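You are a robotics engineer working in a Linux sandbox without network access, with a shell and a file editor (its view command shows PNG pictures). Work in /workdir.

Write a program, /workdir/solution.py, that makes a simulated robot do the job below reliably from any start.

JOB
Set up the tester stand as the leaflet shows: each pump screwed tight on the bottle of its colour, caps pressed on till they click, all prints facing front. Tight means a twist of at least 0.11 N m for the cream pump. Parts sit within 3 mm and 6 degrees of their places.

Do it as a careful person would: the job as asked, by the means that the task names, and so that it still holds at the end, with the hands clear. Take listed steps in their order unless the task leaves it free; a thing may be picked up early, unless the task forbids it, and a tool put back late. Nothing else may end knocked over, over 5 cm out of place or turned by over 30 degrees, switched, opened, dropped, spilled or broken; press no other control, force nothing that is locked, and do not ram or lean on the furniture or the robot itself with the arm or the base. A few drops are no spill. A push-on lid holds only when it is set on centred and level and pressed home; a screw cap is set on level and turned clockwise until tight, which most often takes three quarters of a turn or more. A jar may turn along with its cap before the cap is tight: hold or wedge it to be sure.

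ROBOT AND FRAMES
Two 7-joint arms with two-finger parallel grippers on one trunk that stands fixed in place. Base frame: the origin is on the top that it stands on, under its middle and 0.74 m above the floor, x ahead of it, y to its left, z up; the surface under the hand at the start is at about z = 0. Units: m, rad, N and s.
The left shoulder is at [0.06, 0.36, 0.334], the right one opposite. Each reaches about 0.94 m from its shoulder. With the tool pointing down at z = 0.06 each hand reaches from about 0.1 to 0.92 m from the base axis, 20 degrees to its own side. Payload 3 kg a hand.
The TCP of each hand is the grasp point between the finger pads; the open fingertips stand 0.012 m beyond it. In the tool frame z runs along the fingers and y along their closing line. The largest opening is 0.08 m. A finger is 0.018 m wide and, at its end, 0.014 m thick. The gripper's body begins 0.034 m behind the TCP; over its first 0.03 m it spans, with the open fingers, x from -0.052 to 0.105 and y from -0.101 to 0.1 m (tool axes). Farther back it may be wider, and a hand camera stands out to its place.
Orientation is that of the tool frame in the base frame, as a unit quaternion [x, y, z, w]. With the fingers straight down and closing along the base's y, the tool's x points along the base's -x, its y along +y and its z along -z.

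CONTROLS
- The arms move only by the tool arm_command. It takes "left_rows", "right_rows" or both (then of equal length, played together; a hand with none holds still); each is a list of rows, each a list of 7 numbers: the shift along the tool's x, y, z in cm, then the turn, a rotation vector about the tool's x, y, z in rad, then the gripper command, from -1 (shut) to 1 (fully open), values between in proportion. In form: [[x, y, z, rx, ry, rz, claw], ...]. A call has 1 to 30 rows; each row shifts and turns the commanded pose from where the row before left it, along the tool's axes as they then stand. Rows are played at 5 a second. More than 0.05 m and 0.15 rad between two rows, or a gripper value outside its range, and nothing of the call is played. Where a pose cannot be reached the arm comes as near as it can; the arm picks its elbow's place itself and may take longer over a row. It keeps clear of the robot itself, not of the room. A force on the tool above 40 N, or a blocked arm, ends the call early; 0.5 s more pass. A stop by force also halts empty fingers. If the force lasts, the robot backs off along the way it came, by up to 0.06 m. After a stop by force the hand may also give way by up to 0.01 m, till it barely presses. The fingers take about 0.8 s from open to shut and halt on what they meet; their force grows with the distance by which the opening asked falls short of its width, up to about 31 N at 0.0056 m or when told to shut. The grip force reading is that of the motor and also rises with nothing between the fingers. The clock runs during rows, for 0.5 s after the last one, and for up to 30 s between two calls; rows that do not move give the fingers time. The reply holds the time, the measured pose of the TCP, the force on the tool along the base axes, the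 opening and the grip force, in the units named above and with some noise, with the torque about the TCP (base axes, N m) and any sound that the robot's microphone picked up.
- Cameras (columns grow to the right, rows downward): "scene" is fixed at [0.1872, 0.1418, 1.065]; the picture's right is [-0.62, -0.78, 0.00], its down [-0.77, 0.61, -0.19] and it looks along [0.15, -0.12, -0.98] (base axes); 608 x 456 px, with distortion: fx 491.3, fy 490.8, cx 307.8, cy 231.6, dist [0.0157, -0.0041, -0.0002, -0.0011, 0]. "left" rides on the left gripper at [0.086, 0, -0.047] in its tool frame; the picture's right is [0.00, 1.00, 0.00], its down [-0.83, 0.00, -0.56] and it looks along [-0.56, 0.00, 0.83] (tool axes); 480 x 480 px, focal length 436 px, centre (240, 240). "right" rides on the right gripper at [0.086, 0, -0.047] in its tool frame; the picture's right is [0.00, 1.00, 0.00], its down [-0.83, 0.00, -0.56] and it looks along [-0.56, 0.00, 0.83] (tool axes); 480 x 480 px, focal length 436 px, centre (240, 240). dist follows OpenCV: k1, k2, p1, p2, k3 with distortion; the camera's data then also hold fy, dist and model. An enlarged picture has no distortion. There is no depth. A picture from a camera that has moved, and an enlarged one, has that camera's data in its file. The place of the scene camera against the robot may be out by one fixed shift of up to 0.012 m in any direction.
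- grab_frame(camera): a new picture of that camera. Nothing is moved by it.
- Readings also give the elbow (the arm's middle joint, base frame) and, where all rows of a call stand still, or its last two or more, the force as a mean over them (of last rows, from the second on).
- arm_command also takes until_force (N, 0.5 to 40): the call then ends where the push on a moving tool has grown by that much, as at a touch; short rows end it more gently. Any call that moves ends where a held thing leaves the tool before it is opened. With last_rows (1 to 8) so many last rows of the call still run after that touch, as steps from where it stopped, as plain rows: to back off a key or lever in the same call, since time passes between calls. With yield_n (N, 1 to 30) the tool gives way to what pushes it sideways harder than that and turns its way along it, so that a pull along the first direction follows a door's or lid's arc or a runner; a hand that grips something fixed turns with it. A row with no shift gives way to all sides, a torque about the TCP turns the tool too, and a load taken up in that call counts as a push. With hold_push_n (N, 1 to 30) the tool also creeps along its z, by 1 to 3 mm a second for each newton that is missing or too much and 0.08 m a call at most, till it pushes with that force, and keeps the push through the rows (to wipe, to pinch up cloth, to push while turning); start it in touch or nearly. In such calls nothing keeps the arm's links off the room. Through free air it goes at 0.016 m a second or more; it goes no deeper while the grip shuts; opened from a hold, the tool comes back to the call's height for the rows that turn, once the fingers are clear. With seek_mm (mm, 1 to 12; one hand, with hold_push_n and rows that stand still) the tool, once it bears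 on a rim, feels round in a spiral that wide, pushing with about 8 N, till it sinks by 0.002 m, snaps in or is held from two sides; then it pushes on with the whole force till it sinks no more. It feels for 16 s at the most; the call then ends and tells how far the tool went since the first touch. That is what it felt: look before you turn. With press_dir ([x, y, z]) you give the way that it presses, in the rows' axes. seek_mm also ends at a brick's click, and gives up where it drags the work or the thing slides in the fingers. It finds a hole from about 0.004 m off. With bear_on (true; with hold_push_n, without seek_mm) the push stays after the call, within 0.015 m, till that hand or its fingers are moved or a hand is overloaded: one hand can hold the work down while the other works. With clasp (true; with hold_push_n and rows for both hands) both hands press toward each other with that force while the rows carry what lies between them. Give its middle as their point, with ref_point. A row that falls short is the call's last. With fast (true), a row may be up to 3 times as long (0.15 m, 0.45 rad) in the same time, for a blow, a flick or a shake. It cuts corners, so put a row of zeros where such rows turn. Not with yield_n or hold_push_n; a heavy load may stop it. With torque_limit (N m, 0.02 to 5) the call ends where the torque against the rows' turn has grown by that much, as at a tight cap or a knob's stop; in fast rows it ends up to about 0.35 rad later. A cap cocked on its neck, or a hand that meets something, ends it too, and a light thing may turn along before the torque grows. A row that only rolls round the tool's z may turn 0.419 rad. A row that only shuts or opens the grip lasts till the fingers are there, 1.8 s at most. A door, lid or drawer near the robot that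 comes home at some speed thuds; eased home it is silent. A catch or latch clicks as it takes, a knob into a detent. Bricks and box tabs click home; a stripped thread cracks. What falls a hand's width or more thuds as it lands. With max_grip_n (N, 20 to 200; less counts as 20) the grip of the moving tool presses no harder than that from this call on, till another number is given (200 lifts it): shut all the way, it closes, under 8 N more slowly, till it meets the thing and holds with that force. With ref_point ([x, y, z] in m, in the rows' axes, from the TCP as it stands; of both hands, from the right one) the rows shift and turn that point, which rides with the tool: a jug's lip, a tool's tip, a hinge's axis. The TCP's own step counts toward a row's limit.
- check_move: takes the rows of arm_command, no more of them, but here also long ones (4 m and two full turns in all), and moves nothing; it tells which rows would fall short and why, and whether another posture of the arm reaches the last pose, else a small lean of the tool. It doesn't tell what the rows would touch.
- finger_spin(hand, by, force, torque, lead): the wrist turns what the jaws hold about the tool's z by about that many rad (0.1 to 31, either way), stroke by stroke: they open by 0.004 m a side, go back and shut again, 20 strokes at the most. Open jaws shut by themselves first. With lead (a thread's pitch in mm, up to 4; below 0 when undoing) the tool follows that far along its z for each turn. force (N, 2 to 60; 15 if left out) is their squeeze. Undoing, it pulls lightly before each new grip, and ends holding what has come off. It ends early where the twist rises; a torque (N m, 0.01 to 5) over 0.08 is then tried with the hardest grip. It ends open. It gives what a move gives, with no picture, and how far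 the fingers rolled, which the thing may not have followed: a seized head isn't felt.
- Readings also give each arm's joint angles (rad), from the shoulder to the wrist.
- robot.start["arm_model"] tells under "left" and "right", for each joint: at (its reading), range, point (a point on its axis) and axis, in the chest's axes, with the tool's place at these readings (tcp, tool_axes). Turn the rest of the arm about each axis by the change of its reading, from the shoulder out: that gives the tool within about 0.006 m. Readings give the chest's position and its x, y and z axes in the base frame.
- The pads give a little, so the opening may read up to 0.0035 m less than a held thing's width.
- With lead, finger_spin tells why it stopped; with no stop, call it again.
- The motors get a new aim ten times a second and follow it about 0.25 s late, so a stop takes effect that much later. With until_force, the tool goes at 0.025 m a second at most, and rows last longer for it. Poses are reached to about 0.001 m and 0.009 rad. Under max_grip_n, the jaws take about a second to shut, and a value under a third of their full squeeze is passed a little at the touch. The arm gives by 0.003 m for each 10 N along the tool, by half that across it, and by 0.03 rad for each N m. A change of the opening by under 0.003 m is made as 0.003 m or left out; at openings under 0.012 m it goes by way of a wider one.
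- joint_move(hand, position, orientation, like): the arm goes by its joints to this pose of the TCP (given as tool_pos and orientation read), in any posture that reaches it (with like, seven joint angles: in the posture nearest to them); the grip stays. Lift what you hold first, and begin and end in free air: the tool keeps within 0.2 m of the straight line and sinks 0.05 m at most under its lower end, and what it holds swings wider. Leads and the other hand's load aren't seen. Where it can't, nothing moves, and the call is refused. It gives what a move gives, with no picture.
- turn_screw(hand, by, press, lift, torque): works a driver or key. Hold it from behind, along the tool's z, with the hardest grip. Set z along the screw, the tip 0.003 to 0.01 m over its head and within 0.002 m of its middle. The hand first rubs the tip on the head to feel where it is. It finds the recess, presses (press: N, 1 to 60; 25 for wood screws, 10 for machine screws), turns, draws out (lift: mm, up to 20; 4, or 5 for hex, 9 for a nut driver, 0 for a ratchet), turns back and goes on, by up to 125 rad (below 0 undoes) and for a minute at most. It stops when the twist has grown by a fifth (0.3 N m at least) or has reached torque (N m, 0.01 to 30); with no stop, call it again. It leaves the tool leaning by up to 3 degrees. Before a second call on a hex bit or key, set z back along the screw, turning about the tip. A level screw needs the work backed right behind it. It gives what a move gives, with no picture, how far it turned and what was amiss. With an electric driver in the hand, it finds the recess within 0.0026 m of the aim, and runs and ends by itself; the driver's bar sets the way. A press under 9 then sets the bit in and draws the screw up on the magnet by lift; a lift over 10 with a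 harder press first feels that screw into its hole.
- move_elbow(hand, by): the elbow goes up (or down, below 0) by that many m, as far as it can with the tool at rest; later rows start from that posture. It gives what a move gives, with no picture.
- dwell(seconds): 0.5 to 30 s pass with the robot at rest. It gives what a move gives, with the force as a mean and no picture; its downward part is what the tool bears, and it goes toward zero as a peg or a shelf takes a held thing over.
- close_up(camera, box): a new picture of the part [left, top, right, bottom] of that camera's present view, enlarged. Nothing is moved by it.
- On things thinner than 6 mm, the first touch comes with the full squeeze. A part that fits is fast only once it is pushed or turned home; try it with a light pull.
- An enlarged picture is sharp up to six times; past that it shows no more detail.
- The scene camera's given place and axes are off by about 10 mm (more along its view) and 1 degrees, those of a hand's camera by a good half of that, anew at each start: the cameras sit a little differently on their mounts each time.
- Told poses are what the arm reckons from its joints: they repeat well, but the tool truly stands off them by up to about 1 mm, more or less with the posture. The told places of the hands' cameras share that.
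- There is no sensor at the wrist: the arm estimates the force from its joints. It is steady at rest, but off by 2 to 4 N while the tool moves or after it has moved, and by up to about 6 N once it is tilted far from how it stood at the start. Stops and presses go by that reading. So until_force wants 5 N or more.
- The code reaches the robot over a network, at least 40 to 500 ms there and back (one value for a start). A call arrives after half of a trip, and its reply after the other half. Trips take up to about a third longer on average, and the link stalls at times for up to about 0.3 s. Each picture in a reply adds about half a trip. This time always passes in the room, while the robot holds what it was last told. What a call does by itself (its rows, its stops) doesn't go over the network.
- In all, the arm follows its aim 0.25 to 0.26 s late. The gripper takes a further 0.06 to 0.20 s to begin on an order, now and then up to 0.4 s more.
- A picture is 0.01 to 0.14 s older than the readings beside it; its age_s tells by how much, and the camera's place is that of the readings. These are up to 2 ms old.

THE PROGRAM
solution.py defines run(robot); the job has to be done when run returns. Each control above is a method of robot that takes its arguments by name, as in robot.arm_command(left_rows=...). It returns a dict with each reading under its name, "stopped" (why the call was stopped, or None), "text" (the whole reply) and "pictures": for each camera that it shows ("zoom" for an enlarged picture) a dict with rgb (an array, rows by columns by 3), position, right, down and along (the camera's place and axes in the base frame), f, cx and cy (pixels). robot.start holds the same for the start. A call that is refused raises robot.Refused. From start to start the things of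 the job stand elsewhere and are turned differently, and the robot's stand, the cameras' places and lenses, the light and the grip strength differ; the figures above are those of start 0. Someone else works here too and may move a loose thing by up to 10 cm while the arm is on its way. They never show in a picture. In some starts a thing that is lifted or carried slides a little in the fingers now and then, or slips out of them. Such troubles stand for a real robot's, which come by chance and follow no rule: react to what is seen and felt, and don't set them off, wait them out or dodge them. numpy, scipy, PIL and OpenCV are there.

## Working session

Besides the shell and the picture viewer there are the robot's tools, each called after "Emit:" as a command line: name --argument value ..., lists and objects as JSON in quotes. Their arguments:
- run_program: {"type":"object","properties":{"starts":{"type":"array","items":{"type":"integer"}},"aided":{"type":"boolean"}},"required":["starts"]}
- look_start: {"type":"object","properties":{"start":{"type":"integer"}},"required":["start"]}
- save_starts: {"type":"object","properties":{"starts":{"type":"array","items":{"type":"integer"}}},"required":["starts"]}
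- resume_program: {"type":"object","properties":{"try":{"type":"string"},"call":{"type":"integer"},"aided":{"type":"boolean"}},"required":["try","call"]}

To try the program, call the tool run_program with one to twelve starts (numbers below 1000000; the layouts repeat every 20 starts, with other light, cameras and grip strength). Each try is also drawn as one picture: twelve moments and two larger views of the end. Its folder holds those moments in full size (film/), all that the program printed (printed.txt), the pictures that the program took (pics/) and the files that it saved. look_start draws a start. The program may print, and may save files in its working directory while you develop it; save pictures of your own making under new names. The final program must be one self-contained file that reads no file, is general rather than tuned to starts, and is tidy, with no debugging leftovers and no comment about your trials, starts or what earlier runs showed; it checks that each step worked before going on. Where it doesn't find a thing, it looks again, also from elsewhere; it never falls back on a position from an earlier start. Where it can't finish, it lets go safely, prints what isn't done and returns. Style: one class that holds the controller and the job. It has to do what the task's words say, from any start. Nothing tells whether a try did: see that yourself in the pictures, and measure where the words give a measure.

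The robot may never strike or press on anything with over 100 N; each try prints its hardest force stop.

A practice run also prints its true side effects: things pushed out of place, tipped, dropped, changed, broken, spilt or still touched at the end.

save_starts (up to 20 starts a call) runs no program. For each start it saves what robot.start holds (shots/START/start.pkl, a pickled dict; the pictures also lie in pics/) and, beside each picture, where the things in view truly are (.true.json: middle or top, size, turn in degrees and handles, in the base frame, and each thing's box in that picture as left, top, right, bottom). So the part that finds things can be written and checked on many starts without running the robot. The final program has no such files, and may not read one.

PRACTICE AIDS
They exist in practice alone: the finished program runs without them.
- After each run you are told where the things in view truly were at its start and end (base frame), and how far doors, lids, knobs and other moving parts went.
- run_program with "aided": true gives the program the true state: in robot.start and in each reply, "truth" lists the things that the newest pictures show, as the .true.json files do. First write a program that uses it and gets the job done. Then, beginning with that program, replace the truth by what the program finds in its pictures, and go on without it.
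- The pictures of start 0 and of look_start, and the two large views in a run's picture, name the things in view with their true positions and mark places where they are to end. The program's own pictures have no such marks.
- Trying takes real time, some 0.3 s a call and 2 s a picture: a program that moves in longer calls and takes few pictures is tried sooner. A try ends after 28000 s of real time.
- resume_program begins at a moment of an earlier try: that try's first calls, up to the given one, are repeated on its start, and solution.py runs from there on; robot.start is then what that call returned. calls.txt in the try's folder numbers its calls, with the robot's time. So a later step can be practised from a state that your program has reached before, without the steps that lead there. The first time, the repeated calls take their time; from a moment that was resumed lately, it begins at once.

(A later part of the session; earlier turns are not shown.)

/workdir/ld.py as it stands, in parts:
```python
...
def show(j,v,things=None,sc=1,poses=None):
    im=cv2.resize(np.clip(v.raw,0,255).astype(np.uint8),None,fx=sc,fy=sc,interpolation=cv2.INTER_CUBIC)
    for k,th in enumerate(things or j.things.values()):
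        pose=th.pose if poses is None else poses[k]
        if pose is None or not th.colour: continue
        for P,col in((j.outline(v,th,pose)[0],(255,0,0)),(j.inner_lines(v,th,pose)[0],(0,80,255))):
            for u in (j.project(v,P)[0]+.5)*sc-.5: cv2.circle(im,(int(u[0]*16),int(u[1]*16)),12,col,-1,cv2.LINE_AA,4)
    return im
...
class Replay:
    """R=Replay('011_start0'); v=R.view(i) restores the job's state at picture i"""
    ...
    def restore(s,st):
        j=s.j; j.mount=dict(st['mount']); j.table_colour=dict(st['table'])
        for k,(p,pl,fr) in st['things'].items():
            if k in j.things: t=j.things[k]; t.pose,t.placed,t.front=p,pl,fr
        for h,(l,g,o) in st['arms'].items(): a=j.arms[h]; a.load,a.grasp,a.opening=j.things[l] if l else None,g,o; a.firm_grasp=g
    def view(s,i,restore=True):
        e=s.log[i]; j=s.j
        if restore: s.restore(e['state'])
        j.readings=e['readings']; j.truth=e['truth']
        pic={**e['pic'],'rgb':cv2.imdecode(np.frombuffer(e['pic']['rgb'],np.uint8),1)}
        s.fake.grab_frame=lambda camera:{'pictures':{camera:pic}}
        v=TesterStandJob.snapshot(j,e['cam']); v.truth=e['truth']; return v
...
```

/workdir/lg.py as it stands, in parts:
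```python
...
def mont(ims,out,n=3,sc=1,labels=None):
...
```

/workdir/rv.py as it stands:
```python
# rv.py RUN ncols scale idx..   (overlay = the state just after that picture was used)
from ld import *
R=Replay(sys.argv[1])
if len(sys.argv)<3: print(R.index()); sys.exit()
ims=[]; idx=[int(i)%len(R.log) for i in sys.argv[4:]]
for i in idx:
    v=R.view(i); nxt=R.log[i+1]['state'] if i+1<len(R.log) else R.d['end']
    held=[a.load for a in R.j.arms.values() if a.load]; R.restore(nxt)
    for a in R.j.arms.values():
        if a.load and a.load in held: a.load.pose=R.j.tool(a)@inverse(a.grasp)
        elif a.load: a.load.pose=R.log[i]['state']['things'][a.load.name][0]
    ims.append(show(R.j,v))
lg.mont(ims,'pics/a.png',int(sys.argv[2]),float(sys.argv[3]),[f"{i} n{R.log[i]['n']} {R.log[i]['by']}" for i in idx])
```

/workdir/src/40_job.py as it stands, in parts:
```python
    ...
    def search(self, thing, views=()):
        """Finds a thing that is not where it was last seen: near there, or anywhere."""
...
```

Emit:
run_program --starts '[0,3,4,5,6,7,8,9]' --aided true

```text
start 0: the program ran to its end; ended at 504 s after 306 calls; force stops 0; side effects: none; picture: runs/016_start0/film.png
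truly, at the start (base frame, m): hand cream bottle middle [0.435, 0.359, 0.048], turned -31.0 degrees; hand cream bottle middle [0.445, 0.474, 0.048], turned -103.0 degrees; hand cream bottle middle [0.31, 0.375, 0.048], turned -45.0 degrees; poster card middle [0.547, 0.353, 0.098], turned -96.0 degrees; price block middle [0.153, 0.182, 0.013], turned -5.0 degrees; cream pump middle [0.462, -0.121, 0.064], turned -111.0 degrees; dust cap middle [0.177, -0.104, 0.015], turned -109.0 degrees; cream pump middle [0.5, -0.018, 0.064], turned -111.0 degrees; dust cap middle [0.269, -0.129, 0.015], turned -70.0 degrees; cream pump middle [0.481, -0.07, 0.064], turned -111.0 degrees; dust cap middle [0.251, -0.294, 0.015], turned -144.0 degrees; pump rack middle [0.481, -0.07, 0.037], turned -111.0 degrees; leaflet middle [0.684, 0.1, 0.273], turned -90.0 degrees; card rest middle [0.547, 0.353, 0.016], turned -96.0 degrees
truly, at the end (base frame, m): hand cream bottle middle [0.419, 0.566, 0.022], turned 113.0 degrees; hand cream bottle middle [0.31, 0.375, 0.048], turned -45.0 degrees; poster card middle [0.547, 0.353, 0.098], turned -96.0 degrees; price block middle [0.153, 0.182, 0.013], turned -5.0 degrees; dust cap middle [0.177, -0.104, 0.015], turned -109.0 degrees; cream pump middle [0.5, -0.018, 0.064], turned -111.0 degrees; dust cap middle [0.269, -0.129, 0.015], turned -70.0 degrees; dust cap middle [0.251, -0.294, 0.015], turned -144.0 degrees; pump rack middle [0.481, -0.07, 0.037], turned -111.0 degrees
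[88 138s] STOP arm_command stopped in row 4 (left hand): the held thing left the tool; the commanded pose is now the measured one
Setback: the pink bottle slipped out of the fingers.
[253 442s] REFUSED joint_move it found no way there; nothing moved
[254 444s] REFUSED joint_move it found no way there; nothing moved
[255 446s] REFUSED joint_move it found no way there; nothing moved
Setback: the left arm's move was refused: it found no way there; nothing moved.
[266 463s] REFUSED joint_move it found no way there; nothing moved
[267 465s] REFUSED joint_move it found no way there; nothing moved
[268 466s] REFUSED joint_move it found no way there; nothing moved
Setback: the left arm's move was refused: it found no way there; nothing moved.
[279 482s] REFUSED joint_move it found no way there; nothing moved
[280 484s] REFUSED joint_move it found no way there; nothing moved
[281 485s] REFUSED joint_move it found no way there; nothing moved
Setback: the left arm's move was refused: it found no way there; nothing moved.
[292 502s] REFUSED joint_move it found no way there; nothing moved
[293 503s] REFUSED joint_move it found no way there; nothing moved
[294 504s] REFUSED joint_move it found no way there; nothing moved
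Setback: the left arm's move was refused: it found no way there; nothing moved.
[294 504s] FAILED install pink bottle left 
[294 504s] LEFT ['the pink bottle in its socket', 'the orange bottle in its socket', 'the green pump on its bottle', 'the green pump screwed tight', 'the pink pump on its bottle', 'the pink pump screwed tight', 'the orange pump on its bottle', 'the orange pump screwed tight', 'a cap on the green pump', 'a cap on the pink pump', 'a cap on the orange pump', 'the price block in its slot', 'the card in its slot']
[294 504s] real 416s cpu 51s pictures 115

start 3: the program ran to its end; ended at 1003 s after 558 calls; force stops 0; side effects: none; picture: runs/016_start3/film.png
truly, at the start (base frame, m): hand cream bottle middle [0.45, 0.506, 0.048], turned -73.0 degrees; hand cream bottle middle [0.208, 0.6, 0.048], turned -14.0 degrees; hand cream bottle middle [0.355, 0.432, 0.048], turned -34.0 degrees; poster card middle [0.524, 0.437, 0.098], turned -91.0 degrees; price block middle [0.093, 0.089, 0.013], turned -21.0 degrees; cream pump middle [0.487, -0.112, 0.064], turned -81.0 degrees; dust cap middle [0.347, -0.036, 0.015], turned 171.0 degrees; cream pump middle [0.47, -0.004, 0.064], turned -81.0 degrees; dust cap middle [0.339, -0.083, 0.015], turned -102.0 degrees; cream pump middle [0.478, -0.058, 0.064], turned -81.0 degrees; dust cap middle [0.214, -0.049, 0.015], turned 159.0 degrees; leaflet middle [0.684, 0.2, 0.273], turned -90.0 degrees; pump rack middle [0.478, -0.058, 0.037], turned -81.0 degrees; card rest middle [0.524, 0.437, 0.016], turned -91.0 degrees
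truly, at the end (base frame, m): hand cream bottle middle [0.361, 0.285, 0.06], turned -90.0 degrees; hand cream bottle middle [0.36, 0.2, 0.06], turned -90.0 degrees; hand cream bottle middle [0.36, 0.115, 0.06], turned -90.0 degrees; poster card middle [0.419, 0.2, 0.102], turned -90.0 degrees; price block middle [0.306, 0.199, 0.025], turned -90.0 degrees; cream pump middle [0.361, 0.285, 0.084], turned 127.0 degrees; dust cap middle [0.36, 0.115, 0.126], turned 177.0 degrees; cream pump middle [0.36, 0.2, 0.084], turned 170.0 degrees; dust cap middle [0.36, 0.2, 0.126], turned -86.0 degrees; cream pump middle [0.36, 0.115, 0.084], turned 128.0 degrees; dust cap middle [0.361, 0.285, 0.126], turned 166.0 degrees; leaflet middle [0.684, 0.2, 0.273], turned -90.0 degrees; card rest middle [0.524, 0.437, 0.016], turned -91.0 degrees; pump rack middle [0.478, -0.059, 0.037], turned -81.0 degrees
[231 413s]    load 53 pink pump SLID [-0.8  1.9  0.3] [ 0.1  0.1 -0. ] err [ 0.  -2.5  0.2] tilt 0.1/0 base [ 0.5 -2.4]
[360 705s]    load 72 cap 1 SLID [-0.1  1.8  0.2] [ 0.1 -1.1 -0. ] err [ 0.8 -1.  -0.4] tilt 1.0/0 base [-0.8 -1.3]
[367 714s] STOP arm_command stopped in row 3 (right hand): it sank and bears again, or is held from two sides; the commanded pose is now the measured one
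[367 714s] SEEK time: 729.0 | left_tool_pos: [0.3496, 0.4036, 0.2955] | left_orientation: [0.649, 0.712, -0.178, 0.199] | left_contact_force: [-1.1, -1.9, -0.7] | left_mean force: [-1.05, -2.03, -0.64] | left_torque: [0.25, -0.1, -0.02] | left_gripper_width: 0.0382 | left_grasp_force: 0.0 | left_joint angles: [-0.447, -0.688, -0.002, 2.815, 0.531, 1.262, -2.155] | left_elbow: [-0.063, 0.3009, 0.6311] | right_tool_pos: [0.36, 0.2861,
[420 799s]    load 82 cap 2 SLID [0.5 1.8 0.1] [-0.  -1.5 -0. ] err [ 1.5 -2.2  0.3] tilt 1.6/0 base [-0.7 -1. ]
[465 857s]    load 89 cap 3 SLID [-0.2  1.7  0.3] [ 0.2 -0.7  0. ] err [-0.9 -1.8 -0. ] tilt 0.6/0 base [-1.5 -0.5]
[472 867s] STOP arm_command stopped in row 3 (right hand): it sank and bears again, or is held from two sides; the commanded pose is now the measured one
[472 867s] SEEK time: 871.9 | left_tool_pos: [0.4295, 0.2125, 0.296] | left_orientation: [0.854, 0.446, -0.236, 0.125] | left_contact_force: [-0.6, -0.6, -1.4] | left_mean force: [-0.5, -0.58, -1.36] | left_torque: [0.1, 0.07, 0.0] | left_gripper_width: 0.0382 | left_grasp_force: 0.0 | left_joint angles: [0.176, -0.279, -0.005, 2.477, 0.518, 1.234, -2.253] | left_elbow: [0.0531, 0.362, 0.6609] | right_tool_pos: [0.3605, 0.1154, 0.13
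[509 927s]    load 96 block SLID [0.8 1.5 0.5] [-0.2  0.7  0.4] err [ 1.  -1.2  0.3] yaw 0.5 tilt 20.3/20 base [ 0.3 -0.3]
[558 1003s] LEFT []
[558 1003s] real 916s cpu 83s pictures 110

start 4: the program ran to its end; ended at 1282 s after 674 calls; force stops 0; side effects: none; picture: runs/016_start4/film.png
truly, at the start (base frame, m): hand cream bottle middle [0.112, -0.035, 0.048], turned 89.0 degrees; hand cream bottle middle [0.03, 0.09, 0.048], turned -36.0 degrees; hand cream bottle middle [0.205, -0.093, 0.048], turned -28.0 degrees; poster card middle [0.271, 0.135, 0.098], turned -71.0 degrees; price block middle [0.378, -0.418, 0.013], turned 171.0 degrees; cream pump middle [0.705, -0.307, 0.064], turned -43.0 degrees; dust cap middle [0.617, -0.362, 0.015], turned -10.0 degrees; cream pump middle [0.624, -0.232, 0.064], turned -43.0 degrees; dust cap middle [0.521, -0.492, 0.015], turned 174.0 degrees; cream pump middle [0.664, -0.269, 0.064], turned -43.0 degrees; dust cap middle [0.677, -0.402, 0.015], turned -82.0 degrees; leaflet middle [0.625, 0.059, 0.273], turned -45.0 degrees; pump rack middle [0.664, -0.269, 0.037], turned -43.0 degrees
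truly, at the end (base frame, m): hand cream bottle middle [0.396, -0.169, 0.06], turned -45.0 degrees; hand cream bottle middle [0.456, -0.23, 0.06], turned -45.0 degrees; poster card middle [0.436, -0.13, 0.102], turned -45.0 degrees; price block middle [0.358, -0.208, 0.025], turned -45.0 degrees; dust cap middle [0.396, -0.169, 0.126], turned 20.0 degrees; cream pump middle [0.396, -0.169, 0.084], turned 131.0 degrees; cream pump middle [0.456, -0.23, 0.084], turned 129.0 degrees; dust cap middle [0.456, -0.23, 0.126], turned -48.0 degrees; pump rack middle [0.664, -0.269, 0.037], turned -43.0 degrees
[419 842s] STOP arm_command stopped in row 3 (right hand): it sank and bears again, or is held from two sides; the commanded pose is now the measured one
[419 842s] SEEK time: 852.6 | left_tool_pos: [0.2213, 0.3593, 0.5469] | left_orientation: [0.0, 1.0, 0.001, 0.0] | left_contact_force: [-0.7, 1.3, 2.0] | left_mean force: [-0.69, 1.27, 2.02] | left_torque: [-0.1, -0.36, 0.13] | left_gripper_width: 0.08 | left_grasp_force: 0.1 | left_joint angles: [0.002, -1.152, 0.002, 2.353, 0.0, 1.939, 0.002] | left_elbow: [-0.1951, 0.3601, 0.538] | right_tool_pos: [0.4552, -0.2293, 0.133] | right_o
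[448 894s] REFUSED joint_move it found no way there; nothing moved
[449 898s] REFUSED joint_move it found no way there; nothing moved
[449 898s] REFUSED joint_move it found no way there; nothing moved
Setback: the right arm's move was refused: it found no way there; nothing moved.
[449 898s] REFUSED joint_move it found no way there; nothing moved
[449 898s] REFUSED joint_move it found no way there; nothing moved
Setback: the card does not sit in its place.
[525 1018s] SEEK time: 1036.1 | left_tool_pos: [0.4421, -0.1268, 0.18] | left_orientation: [0.39, 0.921, -0.007, 0.0] | left_contact_force: [-3.3, 3.4, 10.2] | left_mean force: [-0.05, 1.38, 8.24] | left_torque: [-0.06, -0.09, 0.51] | left_gripper_width: 0.0041 | left_grasp_force: 35.9 | left_joint angles: [0.757, 0.394, 0.154, 1.951, -0.063, 0.792, 0.141] | left_elbow: [0.1942, 0.216, 0.5938] | right_tool_pos: [0.4237, -0.3022, 0.34
Setback: the card does not sit in its place.
Setback: the card does not sit in its place.
Setback: the card does not sit in its place.
[638 1224s] REFUSED joint_move it found no way there; nothing moved
[639 1229s] REFUSED joint_move it found no way there; nothing moved
[643 1237s] REFUSED joint_move it found no way there; nothing moved
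Setback: the card was not found.
[666 1281s] FAILED install card right 
[666 1281s] LEFT ['the card in its slot']
[666 1281s] real 1172s cpu 90s pictures 155

start 5: the program ran to its end; ended at 1356 s after 684 calls; force stops 0; side effects: none; picture: runs/016_start5/film.png
truly, at the start (base frame, m): hand cream bottle middle [0.303, 0.21, 0.048], turned -76.0 degrees; hand cream bottle middle [0.23, 0.182, 0.048], turned -6.0 degrees; hand cream bottle middle [0.369, 0.155, 0.048], turned 147.0 degrees; poster card middle [0.54, 0.097, 0.098], turned -79.0 degrees; price block middle [0.253, 0.066, 0.013], turned -106.0 degrees; cream pump middle [0.379, -0.477, 0.064], turned -104.0 degrees; dust cap middle [0.268, -0.32, 0.015], turned -69.0 degrees; cream pump middle [0.406, -0.37, 0.064], turned -104.0 degrees; dust cap middle [0.276, -0.369, 0.015], turned -101.0 degrees; cream pump middle [0.393, -0.424, 0.064], turned -104.0 degrees; dust cap middle [0.265, -0.437, 0.015], turned -120.0 degrees; leaflet middle [0.683, -0.113, 0.273], turned -91.0 degrees; pump rack middle [0.393, -0.424, 0.037], turned -104.0 degrees; card rest middle [0.54, 0.097, 0.016], turned -79.0 degrees
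truly, at the end (base frame, m): hand cream bottle middle [0.36, -0.015, 0.06], turned -90.0 degrees; hand cream bottle middle [0.36, -0.099, 0.06], turned -90.0 degrees; hand cream bottle middle [0.36, -0.185, 0.06], turned -91.0 degrees; poster card middle [0.54, 0.097, 0.098], turned -79.0 degrees; price block middle [0.306, -0.1, 0.025], turned -90.0 degrees; dust cap middle [0.36, -0.099, 0.126], turned 75.0 degrees; cream pump middle [0.36, -0.099, 0.084], turned 122.0 degrees; dust cap middle [0.36, -0.015, 0.126], turned 60.0 degrees; cream pump middle [0.36, -0.185, 0.084], turned 106.0 degrees; dust cap middle [0.36, -0.185, 0.126], turned 33.0 degrees; leaflet middle [0.683, -0.113, 0.273], turned -91.0 degrees; card rest middle [0.54, 0.097, 0.016], turned -79.0 degrees
[330 784s] REFUSED joint_move it found no way there; nothing moved
[330 784s] REFUSED joint_move it found no way there; nothing moved
[376 860s] REFUSED joint_move it found no way there; nothing moved
[376 860s] REFUSED joint_move it found no way there; nothing moved
[422 931s] REFUSED joint_move it found no way there; nothing moved
[422 931s] REFUSED joint_move it found no way there; nothing moved
Setback: the card does not stay where it was seen.
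Setback: the card does not stay where it was seen.
Setback: the card does not stay where it was seen.
Setback: the card does not stay where it was seen.
Setback: the card does not stay where it was seen.
[678 1356s] FAILED install card right err [0.7 0.2 0. ] yaw 180.0 tilt 0.0/0
[678 1356s] LEFT ['the card in its slot']
[678 1356s] real 1107s cpu 84s pictures 171

start 6: the program ran to its end; ended at 778 s after 421 calls; force stops 0; side effects: none; picture: runs/016_start6/film.png
truly, at the start (base frame, m): hand cream bottle middle [0.382, 0.346, 0.048], turned -66.0 degrees; hand cream bottle middle [0.307, 0.5, 0.048], turned -35.0 degrees; hand cream bottle middle [0.317, 0.292, 0.048], turned -13.0 degrees; poster card middle [0.535, 0.245, 0.098], turned -101.0 degrees; cream pump middle [0.414, -0.284, 0.064], turned -123.0 degrees; dust cap middle [0.303, -0.194, 0.015], turned -68.0 degrees; cream pump middle [0.473, -0.191, 0.064], turned -123.0 degrees; dust cap middle [0.28, -0.13, 0.015], turned -108.0 degrees; cream pump middle [0.444, -0.237, 0.064], turned -123.0 degrees; dust cap middle [0.222, -0.216, 0.015], turned 130.0 degrees; pump rack middle [0.444, -0.237, 0.037], turned -123.0 degrees; leaflet middle [0.684, 0.05, 0.273], turned -90.0 degrees; card rest middle [0.535, 0.245, 0.016], turned -101.0 degrees
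truly, at the end (base frame, m): hand cream bottle middle [0.36, 0.135, 0.06], turned -89.0 degrees; hand cream bottle middle [0.36, 0.05, 0.06], turned -90.0 degrees; hand cream bottle middle [0.36, -0.035, 0.06], turned -89.0 degrees; poster card middle [0.535, 0.245, 0.098], turned -101.0 degrees; cream pump middle [0.36, 0.135, 0.084], turned 111.0 degrees; dust cap middle [0.36, -0.035, 0.127], turned -53.0 degrees; cream pump middle [0.36, 0.05, 0.084], turned 100.0 degrees; dust cap middle [0.36, 0.05, 0.126], turned -115.0 degrees; cream pump middle [0.36, -0.035, 0.084], turned 112.0 degrees; dust cap middle [0.36, 0.135, 0.126], turned 164.0 degrees; pump rack middle [0.444, -0.237, 0.037], turned -123.0 degrees; leaflet middle [0.684, 0.05, 0.273], turned -90.0 degrees; card rest middle [0.535, 0.245, 0.016], turned -101.0 degrees
[274 512s] SEEK time: 528.9 | left_tool_pos: [0.2212, 0.36, 0.5474] | left_orientation: [0.0, 1.0, 0.0, 0.002] | left_contact_force: [-1.2, -1.8, 0.5] | left_mean force: [-1.08, -1.8, 0.52] | left_torque: [0.07, -0.24, -0.09] | left_gripper_width: 0.0536 | left_grasp_force: 0.2 | left_joint angles: [0.002, -1.154, 0.0, 2.351, 0.0, 1.939, 0.002] | left_elbow: [-0.1952, 0.3611, 0.5381] | right_tool_pos: [0.3591, -0.0336, 0.1167] | right
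Setback: the cap 3 does not sit in its place.
Setback: no arm can take the cap 3 to its place.
Setback: no arm can take the cap 3 to its place.
Setback: no arm can take the cap 3 to its place.
Setback: no arm can take the cap 3 to its place.
[421 778s] FAILED install cap 3 left err [-0.3  0.6  1.9] tilt 2.5/0
[421 778s] LEFT ['a cap on the orange pump', 'the price block in its slot', 'the card in its slot']
[421 778s] real 772s cpu 95s pictures 85

start 7: the program ran to its end; ended at 965 s after 557 calls; force stops 0; side effects: none; picture: runs/016_start7/film.png
truly, at the start (base frame, m): hand cream bottle middle [0.234, 0.086, 0.048], turned -50.0 degrees; hand cream bottle middle [0.141, 0.121, 0.048], turned -76.0 degrees; poster card middle [0.325, 0.156, 0.098], turned -52.0 degrees; price block middle [0.456, -0.03, 0.013], turned -21.0 degrees; cream pump middle [0.676, -0.393, 0.064], turned -72.0 degrees; dust cap middle [0.424, -0.374, 0.015], turned -84.0 degrees; cream pump middle [0.643, -0.288, 0.064], turned -72.0 degrees; dust cap middle [0.432, -0.462, 0.015], turned -6.0 degrees; cream pump middle [0.659, -0.34, 0.064], turned -72.0 degrees; dust cap middle [0.571, -0.536, 0.015], turned -25.0 degrees; leaflet middle [0.604, 0.073, 0.273], turned -45.0 degrees; pump rack middle [0.659, -0.34, 0.037], turned -72.0 degrees
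truly, at the end (base frame, m): 
[55 105s]    load 21 block SLID [-2.5  0.1 -0.2] [ 0.2 -0.3  0.7] err [-0.8 -0.2 -0.1] yaw 0.5 tilt 0.2/1 base [0. 0.]
[146 245s]    load 43 orange bottle SLID [-1.2  0.  -0.2] [ 0.2 -0.3  0.3] err [0.7 0.2 0.2] yaw 0.5 tilt 0.1/0 base [0.6 0.3]
[444 810s]    load 88 cap 3 SLID [ 2.5 -0.  -0.5] [-0.1  1.2  0. ] err [-0.  -0.1  0.2] tilt 1.1/0 base [ 0.1 -0. ]
[481 857s] STOP arm_command stopped in row 7 (right hand): the held thing left the tool; the commanded pose is now the measured one
Setback: the block slipped out of the fingers.
Setback: the right arm finds no clear way.
[497 884s] REFUSED joint_move it found no way there; nothing moved
[498 890s] REFUSED joint_move it found no way there; nothing moved
[498 890s] REFUSED joint_move it found no way there; nothing moved
Setback: the right arm's move was refused: it found no way there; nothing moved.
[498 890s] REFUSED joint_move it found no way there; nothing moved
[498 890s] REFUSED joint_move it found no way there; nothing moved
[552 965s] LEFT []
[552 965s] real 934s cpu 85s pictures 113

start 8: the program ran to its end; ended at 734 s after 391 calls; force stops 0; side effects: ts cover1 is still touched; picture: runs/016_start8/film.png
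truly, at the start (base frame, m): hand cream bottle middle [0.161, -0.121, 0.048], turned -43.0 degrees; hand cream bottle middle [0.147, 0.118, 0.048], turned -58.0 degrees; hand cream bottle middle [0.226, -0.058, 0.048], turned -85.0 degrees; poster card middle [0.373, 0.06, 0.098], turned -53.0 degrees; price block middle [0.36, -0.376, 0.013], turned -133.0 degrees; cream pump middle [0.645, -0.321, 0.064], turned -71.0 degrees; dust cap middle [0.474, -0.346, 0.015], turned -80.0 degrees; cream pump middle [0.609, -0.217, 0.064], turned -71.0 degrees; dust cap middle [0.454, -0.464, 0.015], turned -20.0 degrees; cream pump middle [0.627, -0.269, 0.064], turned -71.0 degrees; dust cap middle [0.591, -0.508, 0.015], turned 179.0 degrees; leaflet middle [0.625, 0.059, 0.273], turned -45.0 degrees; card rest middle [0.373, 0.06, 0.016], turned -53.0 degrees; pump rack middle [0.627, -0.269, 0.037], turned -71.0 degrees
truly, at the end (base frame, m): hand cream bottle middle [0.336, -0.11, 0.06], turned -45.0 degrees; hand cream bottle middle [0.396, -0.169, 0.06], turned -45.0 degrees; hand cream bottle middle [0.456, -0.23, 0.06], turned -43.0 degrees; poster card middle [0.373, 0.06, 0.098], turned -53.0 degrees; price block middle [0.36, -0.376, 0.013], turned -133.0 degrees; cream pump middle [0.336, -0.11, 0.084], turned 143.0 degrees; dust cap middle [0.336, -0.11, 0.126], turned -80.0 degrees; cream pump middle [0.396, -0.168, 0.085], turned 133.0 degrees; dust cap middle [0.397, -0.166, 0.207], turned 29.0 degrees; cream pump middle [0.456, -0.23, 0.084], turned 112.0 degrees; dust cap middle [0.591, -0.508, 0.015], turned 179.0 degrees; card rest middle [0.373, 0.06, 0.016], turned -53.0 degrees; pump rack middle [0.627, -0.269, 0.037], turned -71.0 degrees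; leaflet middle [0.625, 0.059, 0.273], turned -45.0 degrees
[347 662s] STOP arm_command stopped in row 3 (right hand): it sank and bears again, or is held from two sides; the commanded pose is now the measured one
[347 662s] SEEK time: 672.4 | left_tool_pos: [0.2218, 0.3601, 0.5476] | left_orientation: [0.002, 1.0, 0.001, 0.0] | left_contact_force: [1.6, 0.5, -0.4] | left_mean force: [1.49, 0.49, -0.35] | left_torque: [-0.25, 0.37, -0.19] | left_gripper_width: 0.0418 | left_grasp_force: 0.0 | left_joint angles: [0.002, -1.148, 0.0, 2.349, -0.002, 1.941, -0.002] | left_elbow: [-0.1951, 0.3601, 0.5389] | right_tool_pos: [0.331, -0.1061, 0.1339]
[385 719s] STOP arm_command stopped in row 3 (right hand): it sank and bears again, or is held from two sides; the commanded pose is now the measured one
[385 719s] SEEK time: 729.3 | left_tool_pos: [0.2218, 0.3601, 0.5476] | left_orientation: [0.002, 1.0, 0.001, 0.0] | left_contact_force: [1.7, 0.3, -0.1] | left_mean force: [1.67, 0.25, -0.09] | left_torque: [-0.23, 0.35, -0.18] | left_gripper_width: 0.0418 | left_grasp_force: 0.0 | left_joint angles: [0.002, -1.148, 0.0, 2.349, -0.002, 1.941, -0.002] | left_elbow: [-0.1951, 0.3601, 0.5389] | right_tool_pos: [0.3951, -0.1709, 0.1331
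Setback: the cap 2 does not sit in its place.
Setback: no arm can take the cap 2 to its place.
Setback: no arm can take the cap 2 to its place.
Setback: no arm can take the cap 2 to its place.
Setback: no arm can take the cap 2 to its place.
[391 734s] FAILED install cap 2 right err [ -1.7  -0.9 -81.5] tilt 2.5/3
[391 734s] LEFT ['a cap on the pink pump', 'a cap on the orange pump', 'the price block in its slot', 'the card in its slot']
[391 734s] real 762s cpu 95s pictures 78

start 9: the program ran to its end; ended at 403 s after 226 calls; force stops 0; side effects: none; picture: runs/016_start9/film.png
truly, at the start (base frame, m): hand cream bottle middle [0.07, 0.128, 0.048], turned 119.0 degrees; hand cream bottle middle [-0.038, 0.16, 0.048], turned -78.0 degrees; hand cream bottle middle [0.08, -0.09, 0.048], turned 145.0 degrees; poster card middle [0.213, 0.187, 0.098], turned -28.0 degrees; price block middle [0.451, -0.023, 0.013], turned 136.0 degrees; cream pump middle [0.603, -0.277, 0.064], turned -11.0 degrees; dust cap middle [0.387, -0.286, 0.015], turned -65.0 degrees; cream pump middle [0.495, -0.256, 0.064], turned -11.0 degrees; dust cap middle [0.416, -0.366, 0.015], turned -40.0 degrees; cream pump middle [0.549, -0.267, 0.064], turned -11.0 degrees; dust cap middle [0.49, -0.46, 0.015], turned -42.0 degrees; leaflet middle [0.554, 0.13, 0.273], turned -45.0 degrees; pump rack middle [0.549, -0.267, 0.037], turned -11.0 degrees
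truly, at the end (base frame, m): hand cream bottle middle [0.265, -0.039, 0.06], turned -45.0 degrees; hand cream bottle middle [0.325, -0.099, 0.06], turned -45.0 degrees; hand cream bottle middle [0.386, -0.159, 0.06], turned -45.0 degrees; poster card middle [0.213, 0.187, 0.098], turned -28.0 degrees; price block middle [0.341, -0.495, 0.013], turned -44.0 degrees; cream pump middle [0.603, -0.277, 0.064], turned -11.0 degrees; dust cap middle [0.387, -0.286, 0.015], turned -65.0 degrees; cream pump middle [0.495, -0.256, 0.064], turned -11.0 degrees; dust cap middle [0.416, -0.366, 0.015], turned -40.0 degrees; cream pump middle [0.549, -0.267, 0.064], turned -11.0 degrees; dust cap middle [0.49, -0.46, 0.015], turned -42.0 degrees; pump rack middle [0.549, -0.267, 0.037], turned -11.0 degrees; leaflet middle [0.554, 0.13, 0.273], turned -45.0 degrees; card rest middle [0.213, 0.187, 0.016], turned -28.0 degrees
[40 59s] REFUSED joint_move it found no way there; nothing moved
[42 61s] STOP joint_move stopped (left hand): the arm was blocked (forearm on something outside); the commanded pose is now the measured one
Setback: the left arm was stopped on its way: stopped (left hand): the arm was blocked (forearm on something outside); the commanded pose is now the measured one.
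[82 121s] REFUSED joint_move it found no way there; nothing moved
[150 260s] REFUSED joint_move it found no way there; nothing moved
Setback: the orange bottle does not sit in its place.
Setback: no arm can take the orange bottle to its place.
Setback: no arm can take the orange bottle to its place.
Setback: no arm can take the orange bottle to its place.
Setback: no arm can take the orange bottle to its place.
[223 403s] FAILED install orange bottle left err [-2.4  1.7 -1.5] yaw -0.0 tilt 7.6/0
[223 403s] LEFT ['the orange bottle in its socket', 'the green pump on its bottle', 'the green pump screwed tight', 'the pink pump on its bottle', 'the pink pump screwed tight', 'the orange pump on its bottle', 'the orange pump screwed tight', 'a cap on the green pump', 'a cap on the pink pump', 'a cap on the orange pump', 'the price block in its slot', 'the card in its slot']
[223 403s] real 412s cpu 90s pictures 62
```

```bash
cd /workdir && ls runs/016_start9 runs/016_start9/film; sed -n 30,48p runs/016_start9/calls.txt; head -30 runs/016_start9/notes.txt; python rv.py 016_start9 | cut -c1-900
```

```text
runs/016_start9:
calls.txt
film
film.png
log.pkl
notes.txt
pics
printed.txt
solution.py

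runs/016_start9/film:
00_0s.png
01_12s.png
02_39s.png
03_59s.png
04_83s.png
05_101s.png
06_129s.png
07_184s.png
08_232s.png
09_274s.png
10_350s.png
11_403s.png
30 39.1 s joint_move
31 39.1 s grab_frame
32 42.6 s joint_move
33 45.5 s joint_move
34 48.6 s joint_move
35 48.7 s grab_frame
36 51.6 s joint_move
37 54.0 s joint_move
38 56.1 s joint_move
39 56.3 s grab_frame
40 58.9 s joint_move
41 60.6 s joint_move
42 63.6 s joint_move
43 63.6 s grab_frame
44 66.0 s joint_move
45 68.4 s joint_move
46 68.4 s grab_frame
47 70.3 s joint_move
48 70.4 s grab_frame
[40 59s p16] REFUSED joint_move it found no way there; nothing moved
[42 61s p16] STOP joint_move stopped (left hand): the arm was blocked (forearm on something outside); the commanded pose is now the measured one
[42 64s p16] SETBACK the left arm was stopped on its way: stopped (left hand): the arm was blocked (forearm on something outside); the commanded pose is now the measured one
[82 121s p32] REFUSED joint_move it found no way there; nothing moved
[95 141s p36] done prepare []
[109 195s p39]    load 38 block  [0.7 0.6 0.7] [-0.  0.  0.] err [ 6.6 -7.1 -0.7] yaw -0.6 tilt 0.2/0 base [0. 0.]
[117 205s p41] done free_block []
[136 238s p45]    load 44 green bottle  [-1.2  0.3  0. ] [-0. -0.  0.] err [-0.5 -0.1  0.2] yaw -0.0 tilt 0.3/0 base [-0.4 -0. ]
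[138 240s p46]    load 45 green bottle  [-0.9  0.2 -0. ] [-0.  0.  0.] err [-0.3  0.8  0.5] yaw -0.0 tilt 0.2/0 base [-0.4  0.3]
[148 254s p48] done install green bottle right err [ 0.5  0.1 -0.5] yaw 0.1 tilt 0.0/0
[150 260s p48] REFUSED joint_move it found no way there; nothing moved
[179 341s p52]    load 51 pink bottle  [-0.3  0.4 -0.2] [-0. -0. -0.] err [ 0.6  0.8 -0.6] yaw -0.2 tilt 0.1/0 base [-0.5  0.6]
[181 344s p53]    load 52 pink bottle  [-0.1  0.  -0.1] [0. 0. 0.] err [-0.2  0.5  0.2] yaw 0.3 tilt 0.1/0 base [-0.3  0.5]
[190 356s p55] done install pink bottle left err [ 0.7  0.1 -0.5] yaw 0.1 tilt 0.0/0
[212 388s p59]    load 58 orange bottle  [-0.3  0.5  0. ] [-0.  0.  0.] err [ 0.1 -0.   0.2] yaw 0.3 tilt 0.1/0 base [-0.7  0.3]
[214 391s p60]    load 59 orange bottle  [-0.1  0.5 -0. ] [-0.  0. -0.] err [-0.6 -0.4  0.5] yaw -0.0 tilt 0.2/1 base [-0.4 -0.1]
[223 403s p62] SETBACK the orange bottle does not sit in its place
[223 403s p62] SETBACK no arm can take the orange bottle to its place
[223 403s p62] SETBACK no arm can take the orange bottle to its place
[223 403s p62] SETBACK no arm can take the orange bottle to its place
[223 403s p62] SETBACK no arm can take the orange bottle to its place
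[223 403s p62] FAILED install orange bottle left err [-2.4  1.7 -1.5] yaw -0.0 tilt 7.6/0
[223 403s p62] LEFT ['the orange bottle in its socket', 'the green pump on its bottle', 'the green pump screwed tight', 'the pink pump on its bottle', 'the pink pump screwed tight', 'the orange pump on its bottle', 'the orange pump screwed tight', 'a cap on the green pump', 'a cap on the pink pump', 'a cap on the orange pump', 'the price block in its slot', 'the card in its slot']
[223 403s p62] real 412s cpu 90s pictures 62
0:1s:find_stand<prepare 1:4l:look_at<calibrate 2:6l:look_at<calibrate 3:8l:look_at<calibrate 4:10l:look_at<calibrate 5:12l:look_at<calibrate 6:14l:look_at<calibrate 7:19r:look_at<calibrate 8:21r:look_at<calibrate 9:23r:look_at<calibrate 10:25r:look_at<calibrate 11:27r:look_at<calibrate 12:29r:look_at<calibrate 13:31r:look_at<survey 14:35l:look_at<survey 15:39l:look_at<survey 16:43s:find_stand<prepare 17:46l:look_at<calibrate 18:48l:look_at<calibrate 19:50l:look_at<calibrate 20:52l:look_at<calibrate 21:54l:look_at<calibrate 22:56l:look_at<calibrate 23:61r:look_at<calibrate 24:63r:look_at<calibrate 25:65r:look_at<calibrate 26:67r:look_at<calibrate 27:69r:look_at<calibrate 28:71r:look_at<calibrate 29:73r:look_at<survey 30:77l:look_at<survey 31:81l:look_at<survey 32:86l:look_at<survey 33:89l:look_at<survey 34:93r:look_at<survey 35:95r:look_at<survey 36:98r:take<relocate 37:100r:take<relocate
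```

View /workdir/runs/016_start9/film.png

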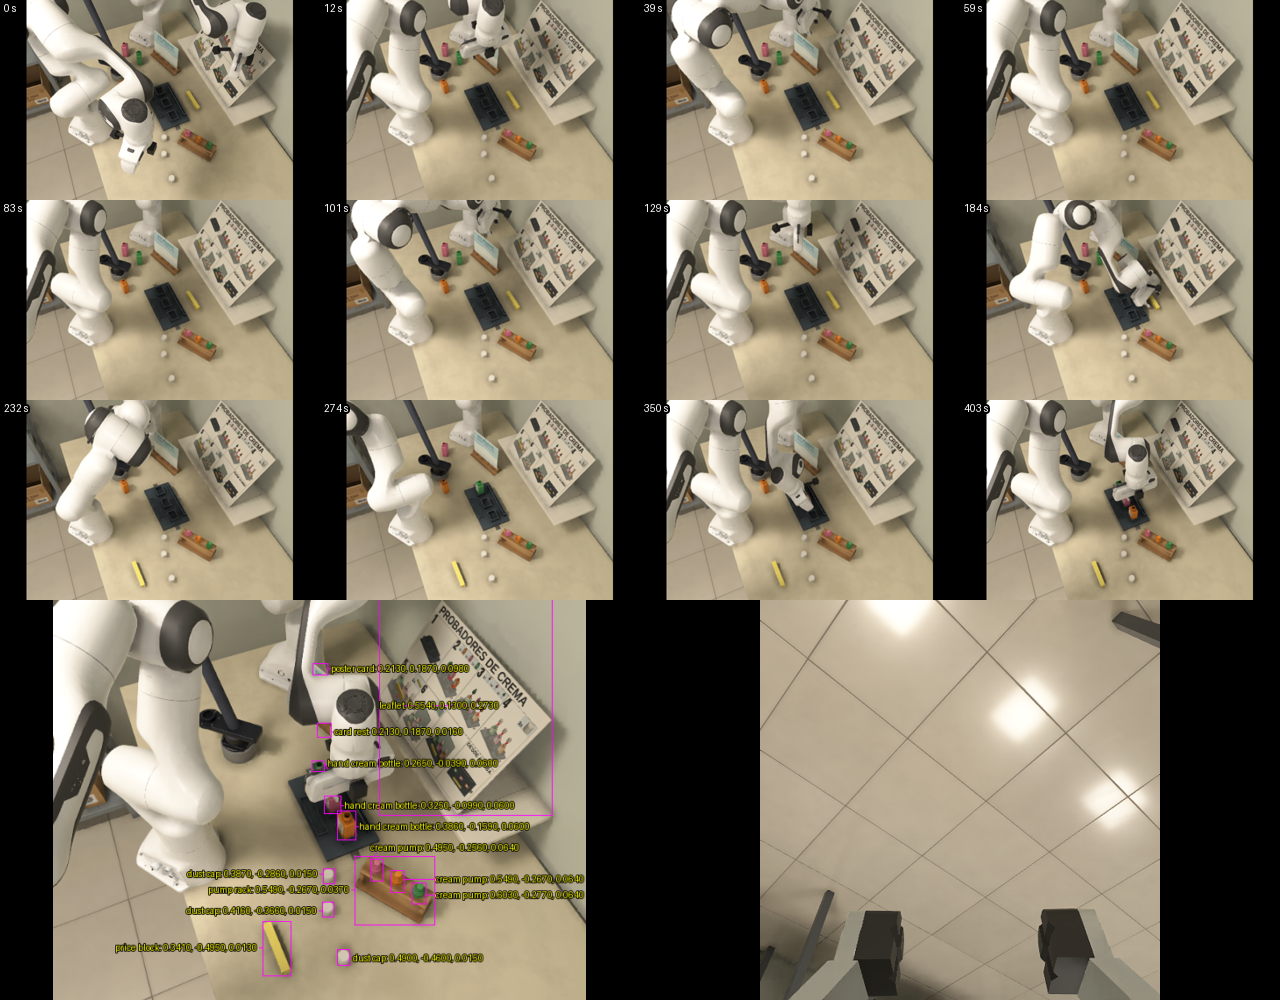

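```bash
cd /workdir && cat > t12.py <<'EOF'
# pictures before each setback
from ld import *
import re
ims=[];names=[]
for run,pat,back in eval(sys.argv[1]):
    R=Replay(run)
    ps=[int(re.search(r' p(\d+)\]',l).group(1)) for l in open(f'runs/{run}/notes.txt') if 'SETBACK' in l and pat in l][:1]
    for p in ps:
        for i in range(p-back,p):
            v=R.view(i); R.restore(R.log[p]['state'] if p<len(R.log) else R.d['end']); ims.append(show(R.j,v)); names.append(f"{run[4:]} {i} {R.log[i]['by']}")
lg.mont(ims,'pics/a.png',int(sys.argv[2]),float(sys.argv[3]),names)
EOF
python t12.py "[('016_start9','not sit',2),('016_start6','not sit',3),('016_start8','not sit',3),('016_start4','not sit',2),('016_start5','not stay',2)]" 4 0.9; grep -h "cap" runs/016_start6/notes.txt runs/016_start8/notes.txt | cut -c1-170
```

```text
[337 671s p70]    load 69 cap 1  [ 0.2  0.3 -0. ] [-0.  0. -0.] err [-0.2 -1.1 -0.4] tilt 0.2/0 base [-0.5 -0.1]
[339 673s p71]    load 70 cap 1  [0.2 0.2 0. ] [-0.  0.  0.] err [ 0.1 -0.6  0.1] tilt 0.1/0 base [-0.2 -0.7]
[361 696s p73] done install cap 1 left err [-0.2  0.1 -1.5] tilt 0.0/0
[374 719s p76]    load 75 cap 2  [ 0.2  0.4 -0. ] [-0.  0.  0.] err [-0.3 -0.4 -0.2] tilt 0.1/0 base [-0.5 -0.4]
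[376 721s p77]    load 76 cap 2  [0.3 0.3 0. ] [-0.  0. -0.] err [-0.6 -0.4 -0.6] tilt 0.1/0 base [-0.2 -0.8]
[397 744s p79] done install cap 2 left err [-0.2 -0.9 -1.5] tilt 0.0/0
[412 766s p82]    load 81 cap 3  [0.7 0.6 0. ] [-0.  0.  0.] err [-0.9 -1.5 -0.6] tilt 0.4/1 base [-1.1  0.3]
[414 768s p83]    load 82 cap 3  [ 0.7  0.1 -0. ] [-0.  0.  0.] err [-0.3 -1.5 -0.6] tilt 0.2/0 base [-0.9 -0.2]
[421 778s p85] SETBACK the cap 3 does not sit in its place
[421 778s p85] SETBACK no arm can take the cap 3 to its place
[421 778s p85] SETBACK no arm can take the cap 3 to its place
[421 778s p85] SETBACK no arm can take the cap 3 to its place
[421 778s p85] SETBACK no arm can take the cap 3 to its place
[421 778s p85] FAILED install cap 3 left err [-0.3  0.6  1.9] tilt 2.5/0
[421 778s p85] LEFT ['a cap on the orange pump', 'the price block in its slot', 'the card in its slot']
[342 655s p69]    load 68 cap 1  [0.3 0.  0. ] [-0.  0.  0.] err [-0.3  0.  -0.1] tilt 0.1/0 base [-0.1  0.9]
[344 657s p70]    load 69 cap 1  [ 0.3 -0.2 -0. ] [0. 0. 0.] err [-0.1 -0.4 -0.4] tilt 0.2/0 base [0.1 1.3]
[365 690s p72] done install cap 1 right err [-0.5  0.7 -1.5] tilt 0.0/0
[378 710s p75]    load 74 cap 2  [ 0.5 -0.1 -0. ] [-0.  0.  0.] err [-0.6 -0.  -0.3] tilt 0.2/1 base [0.3 0.6]
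[380 713s p76]    load 75 cap 2  [-0.2 -0.1 -0. ] [-0.  0.  0.] err [-1.  -0.4 -0.1] tilt 0.4/0 base [-0.2  0.5]
[391 734s p78] SETBACK the cap 2 does not sit in its place
[391 734s p78] SETBACK no arm can take the cap 2 to its place
[391 734s p78] SETBACK no arm can take the cap 2 to its place
[391 734s p78] SETBACK no arm can take the cap 2 to its place
[391 734s p78] SETBACK no arm can take the cap 2 to its place
[391 734s p78] FAILED install cap 2 right err [ -1.7  -0.9 -81.5] tilt 2.5/3
[391 734s p78] LEFT ['a cap on the pink pump', 'a cap on the orange pump', 'the price block in its slot', 'the card in its slot']
```

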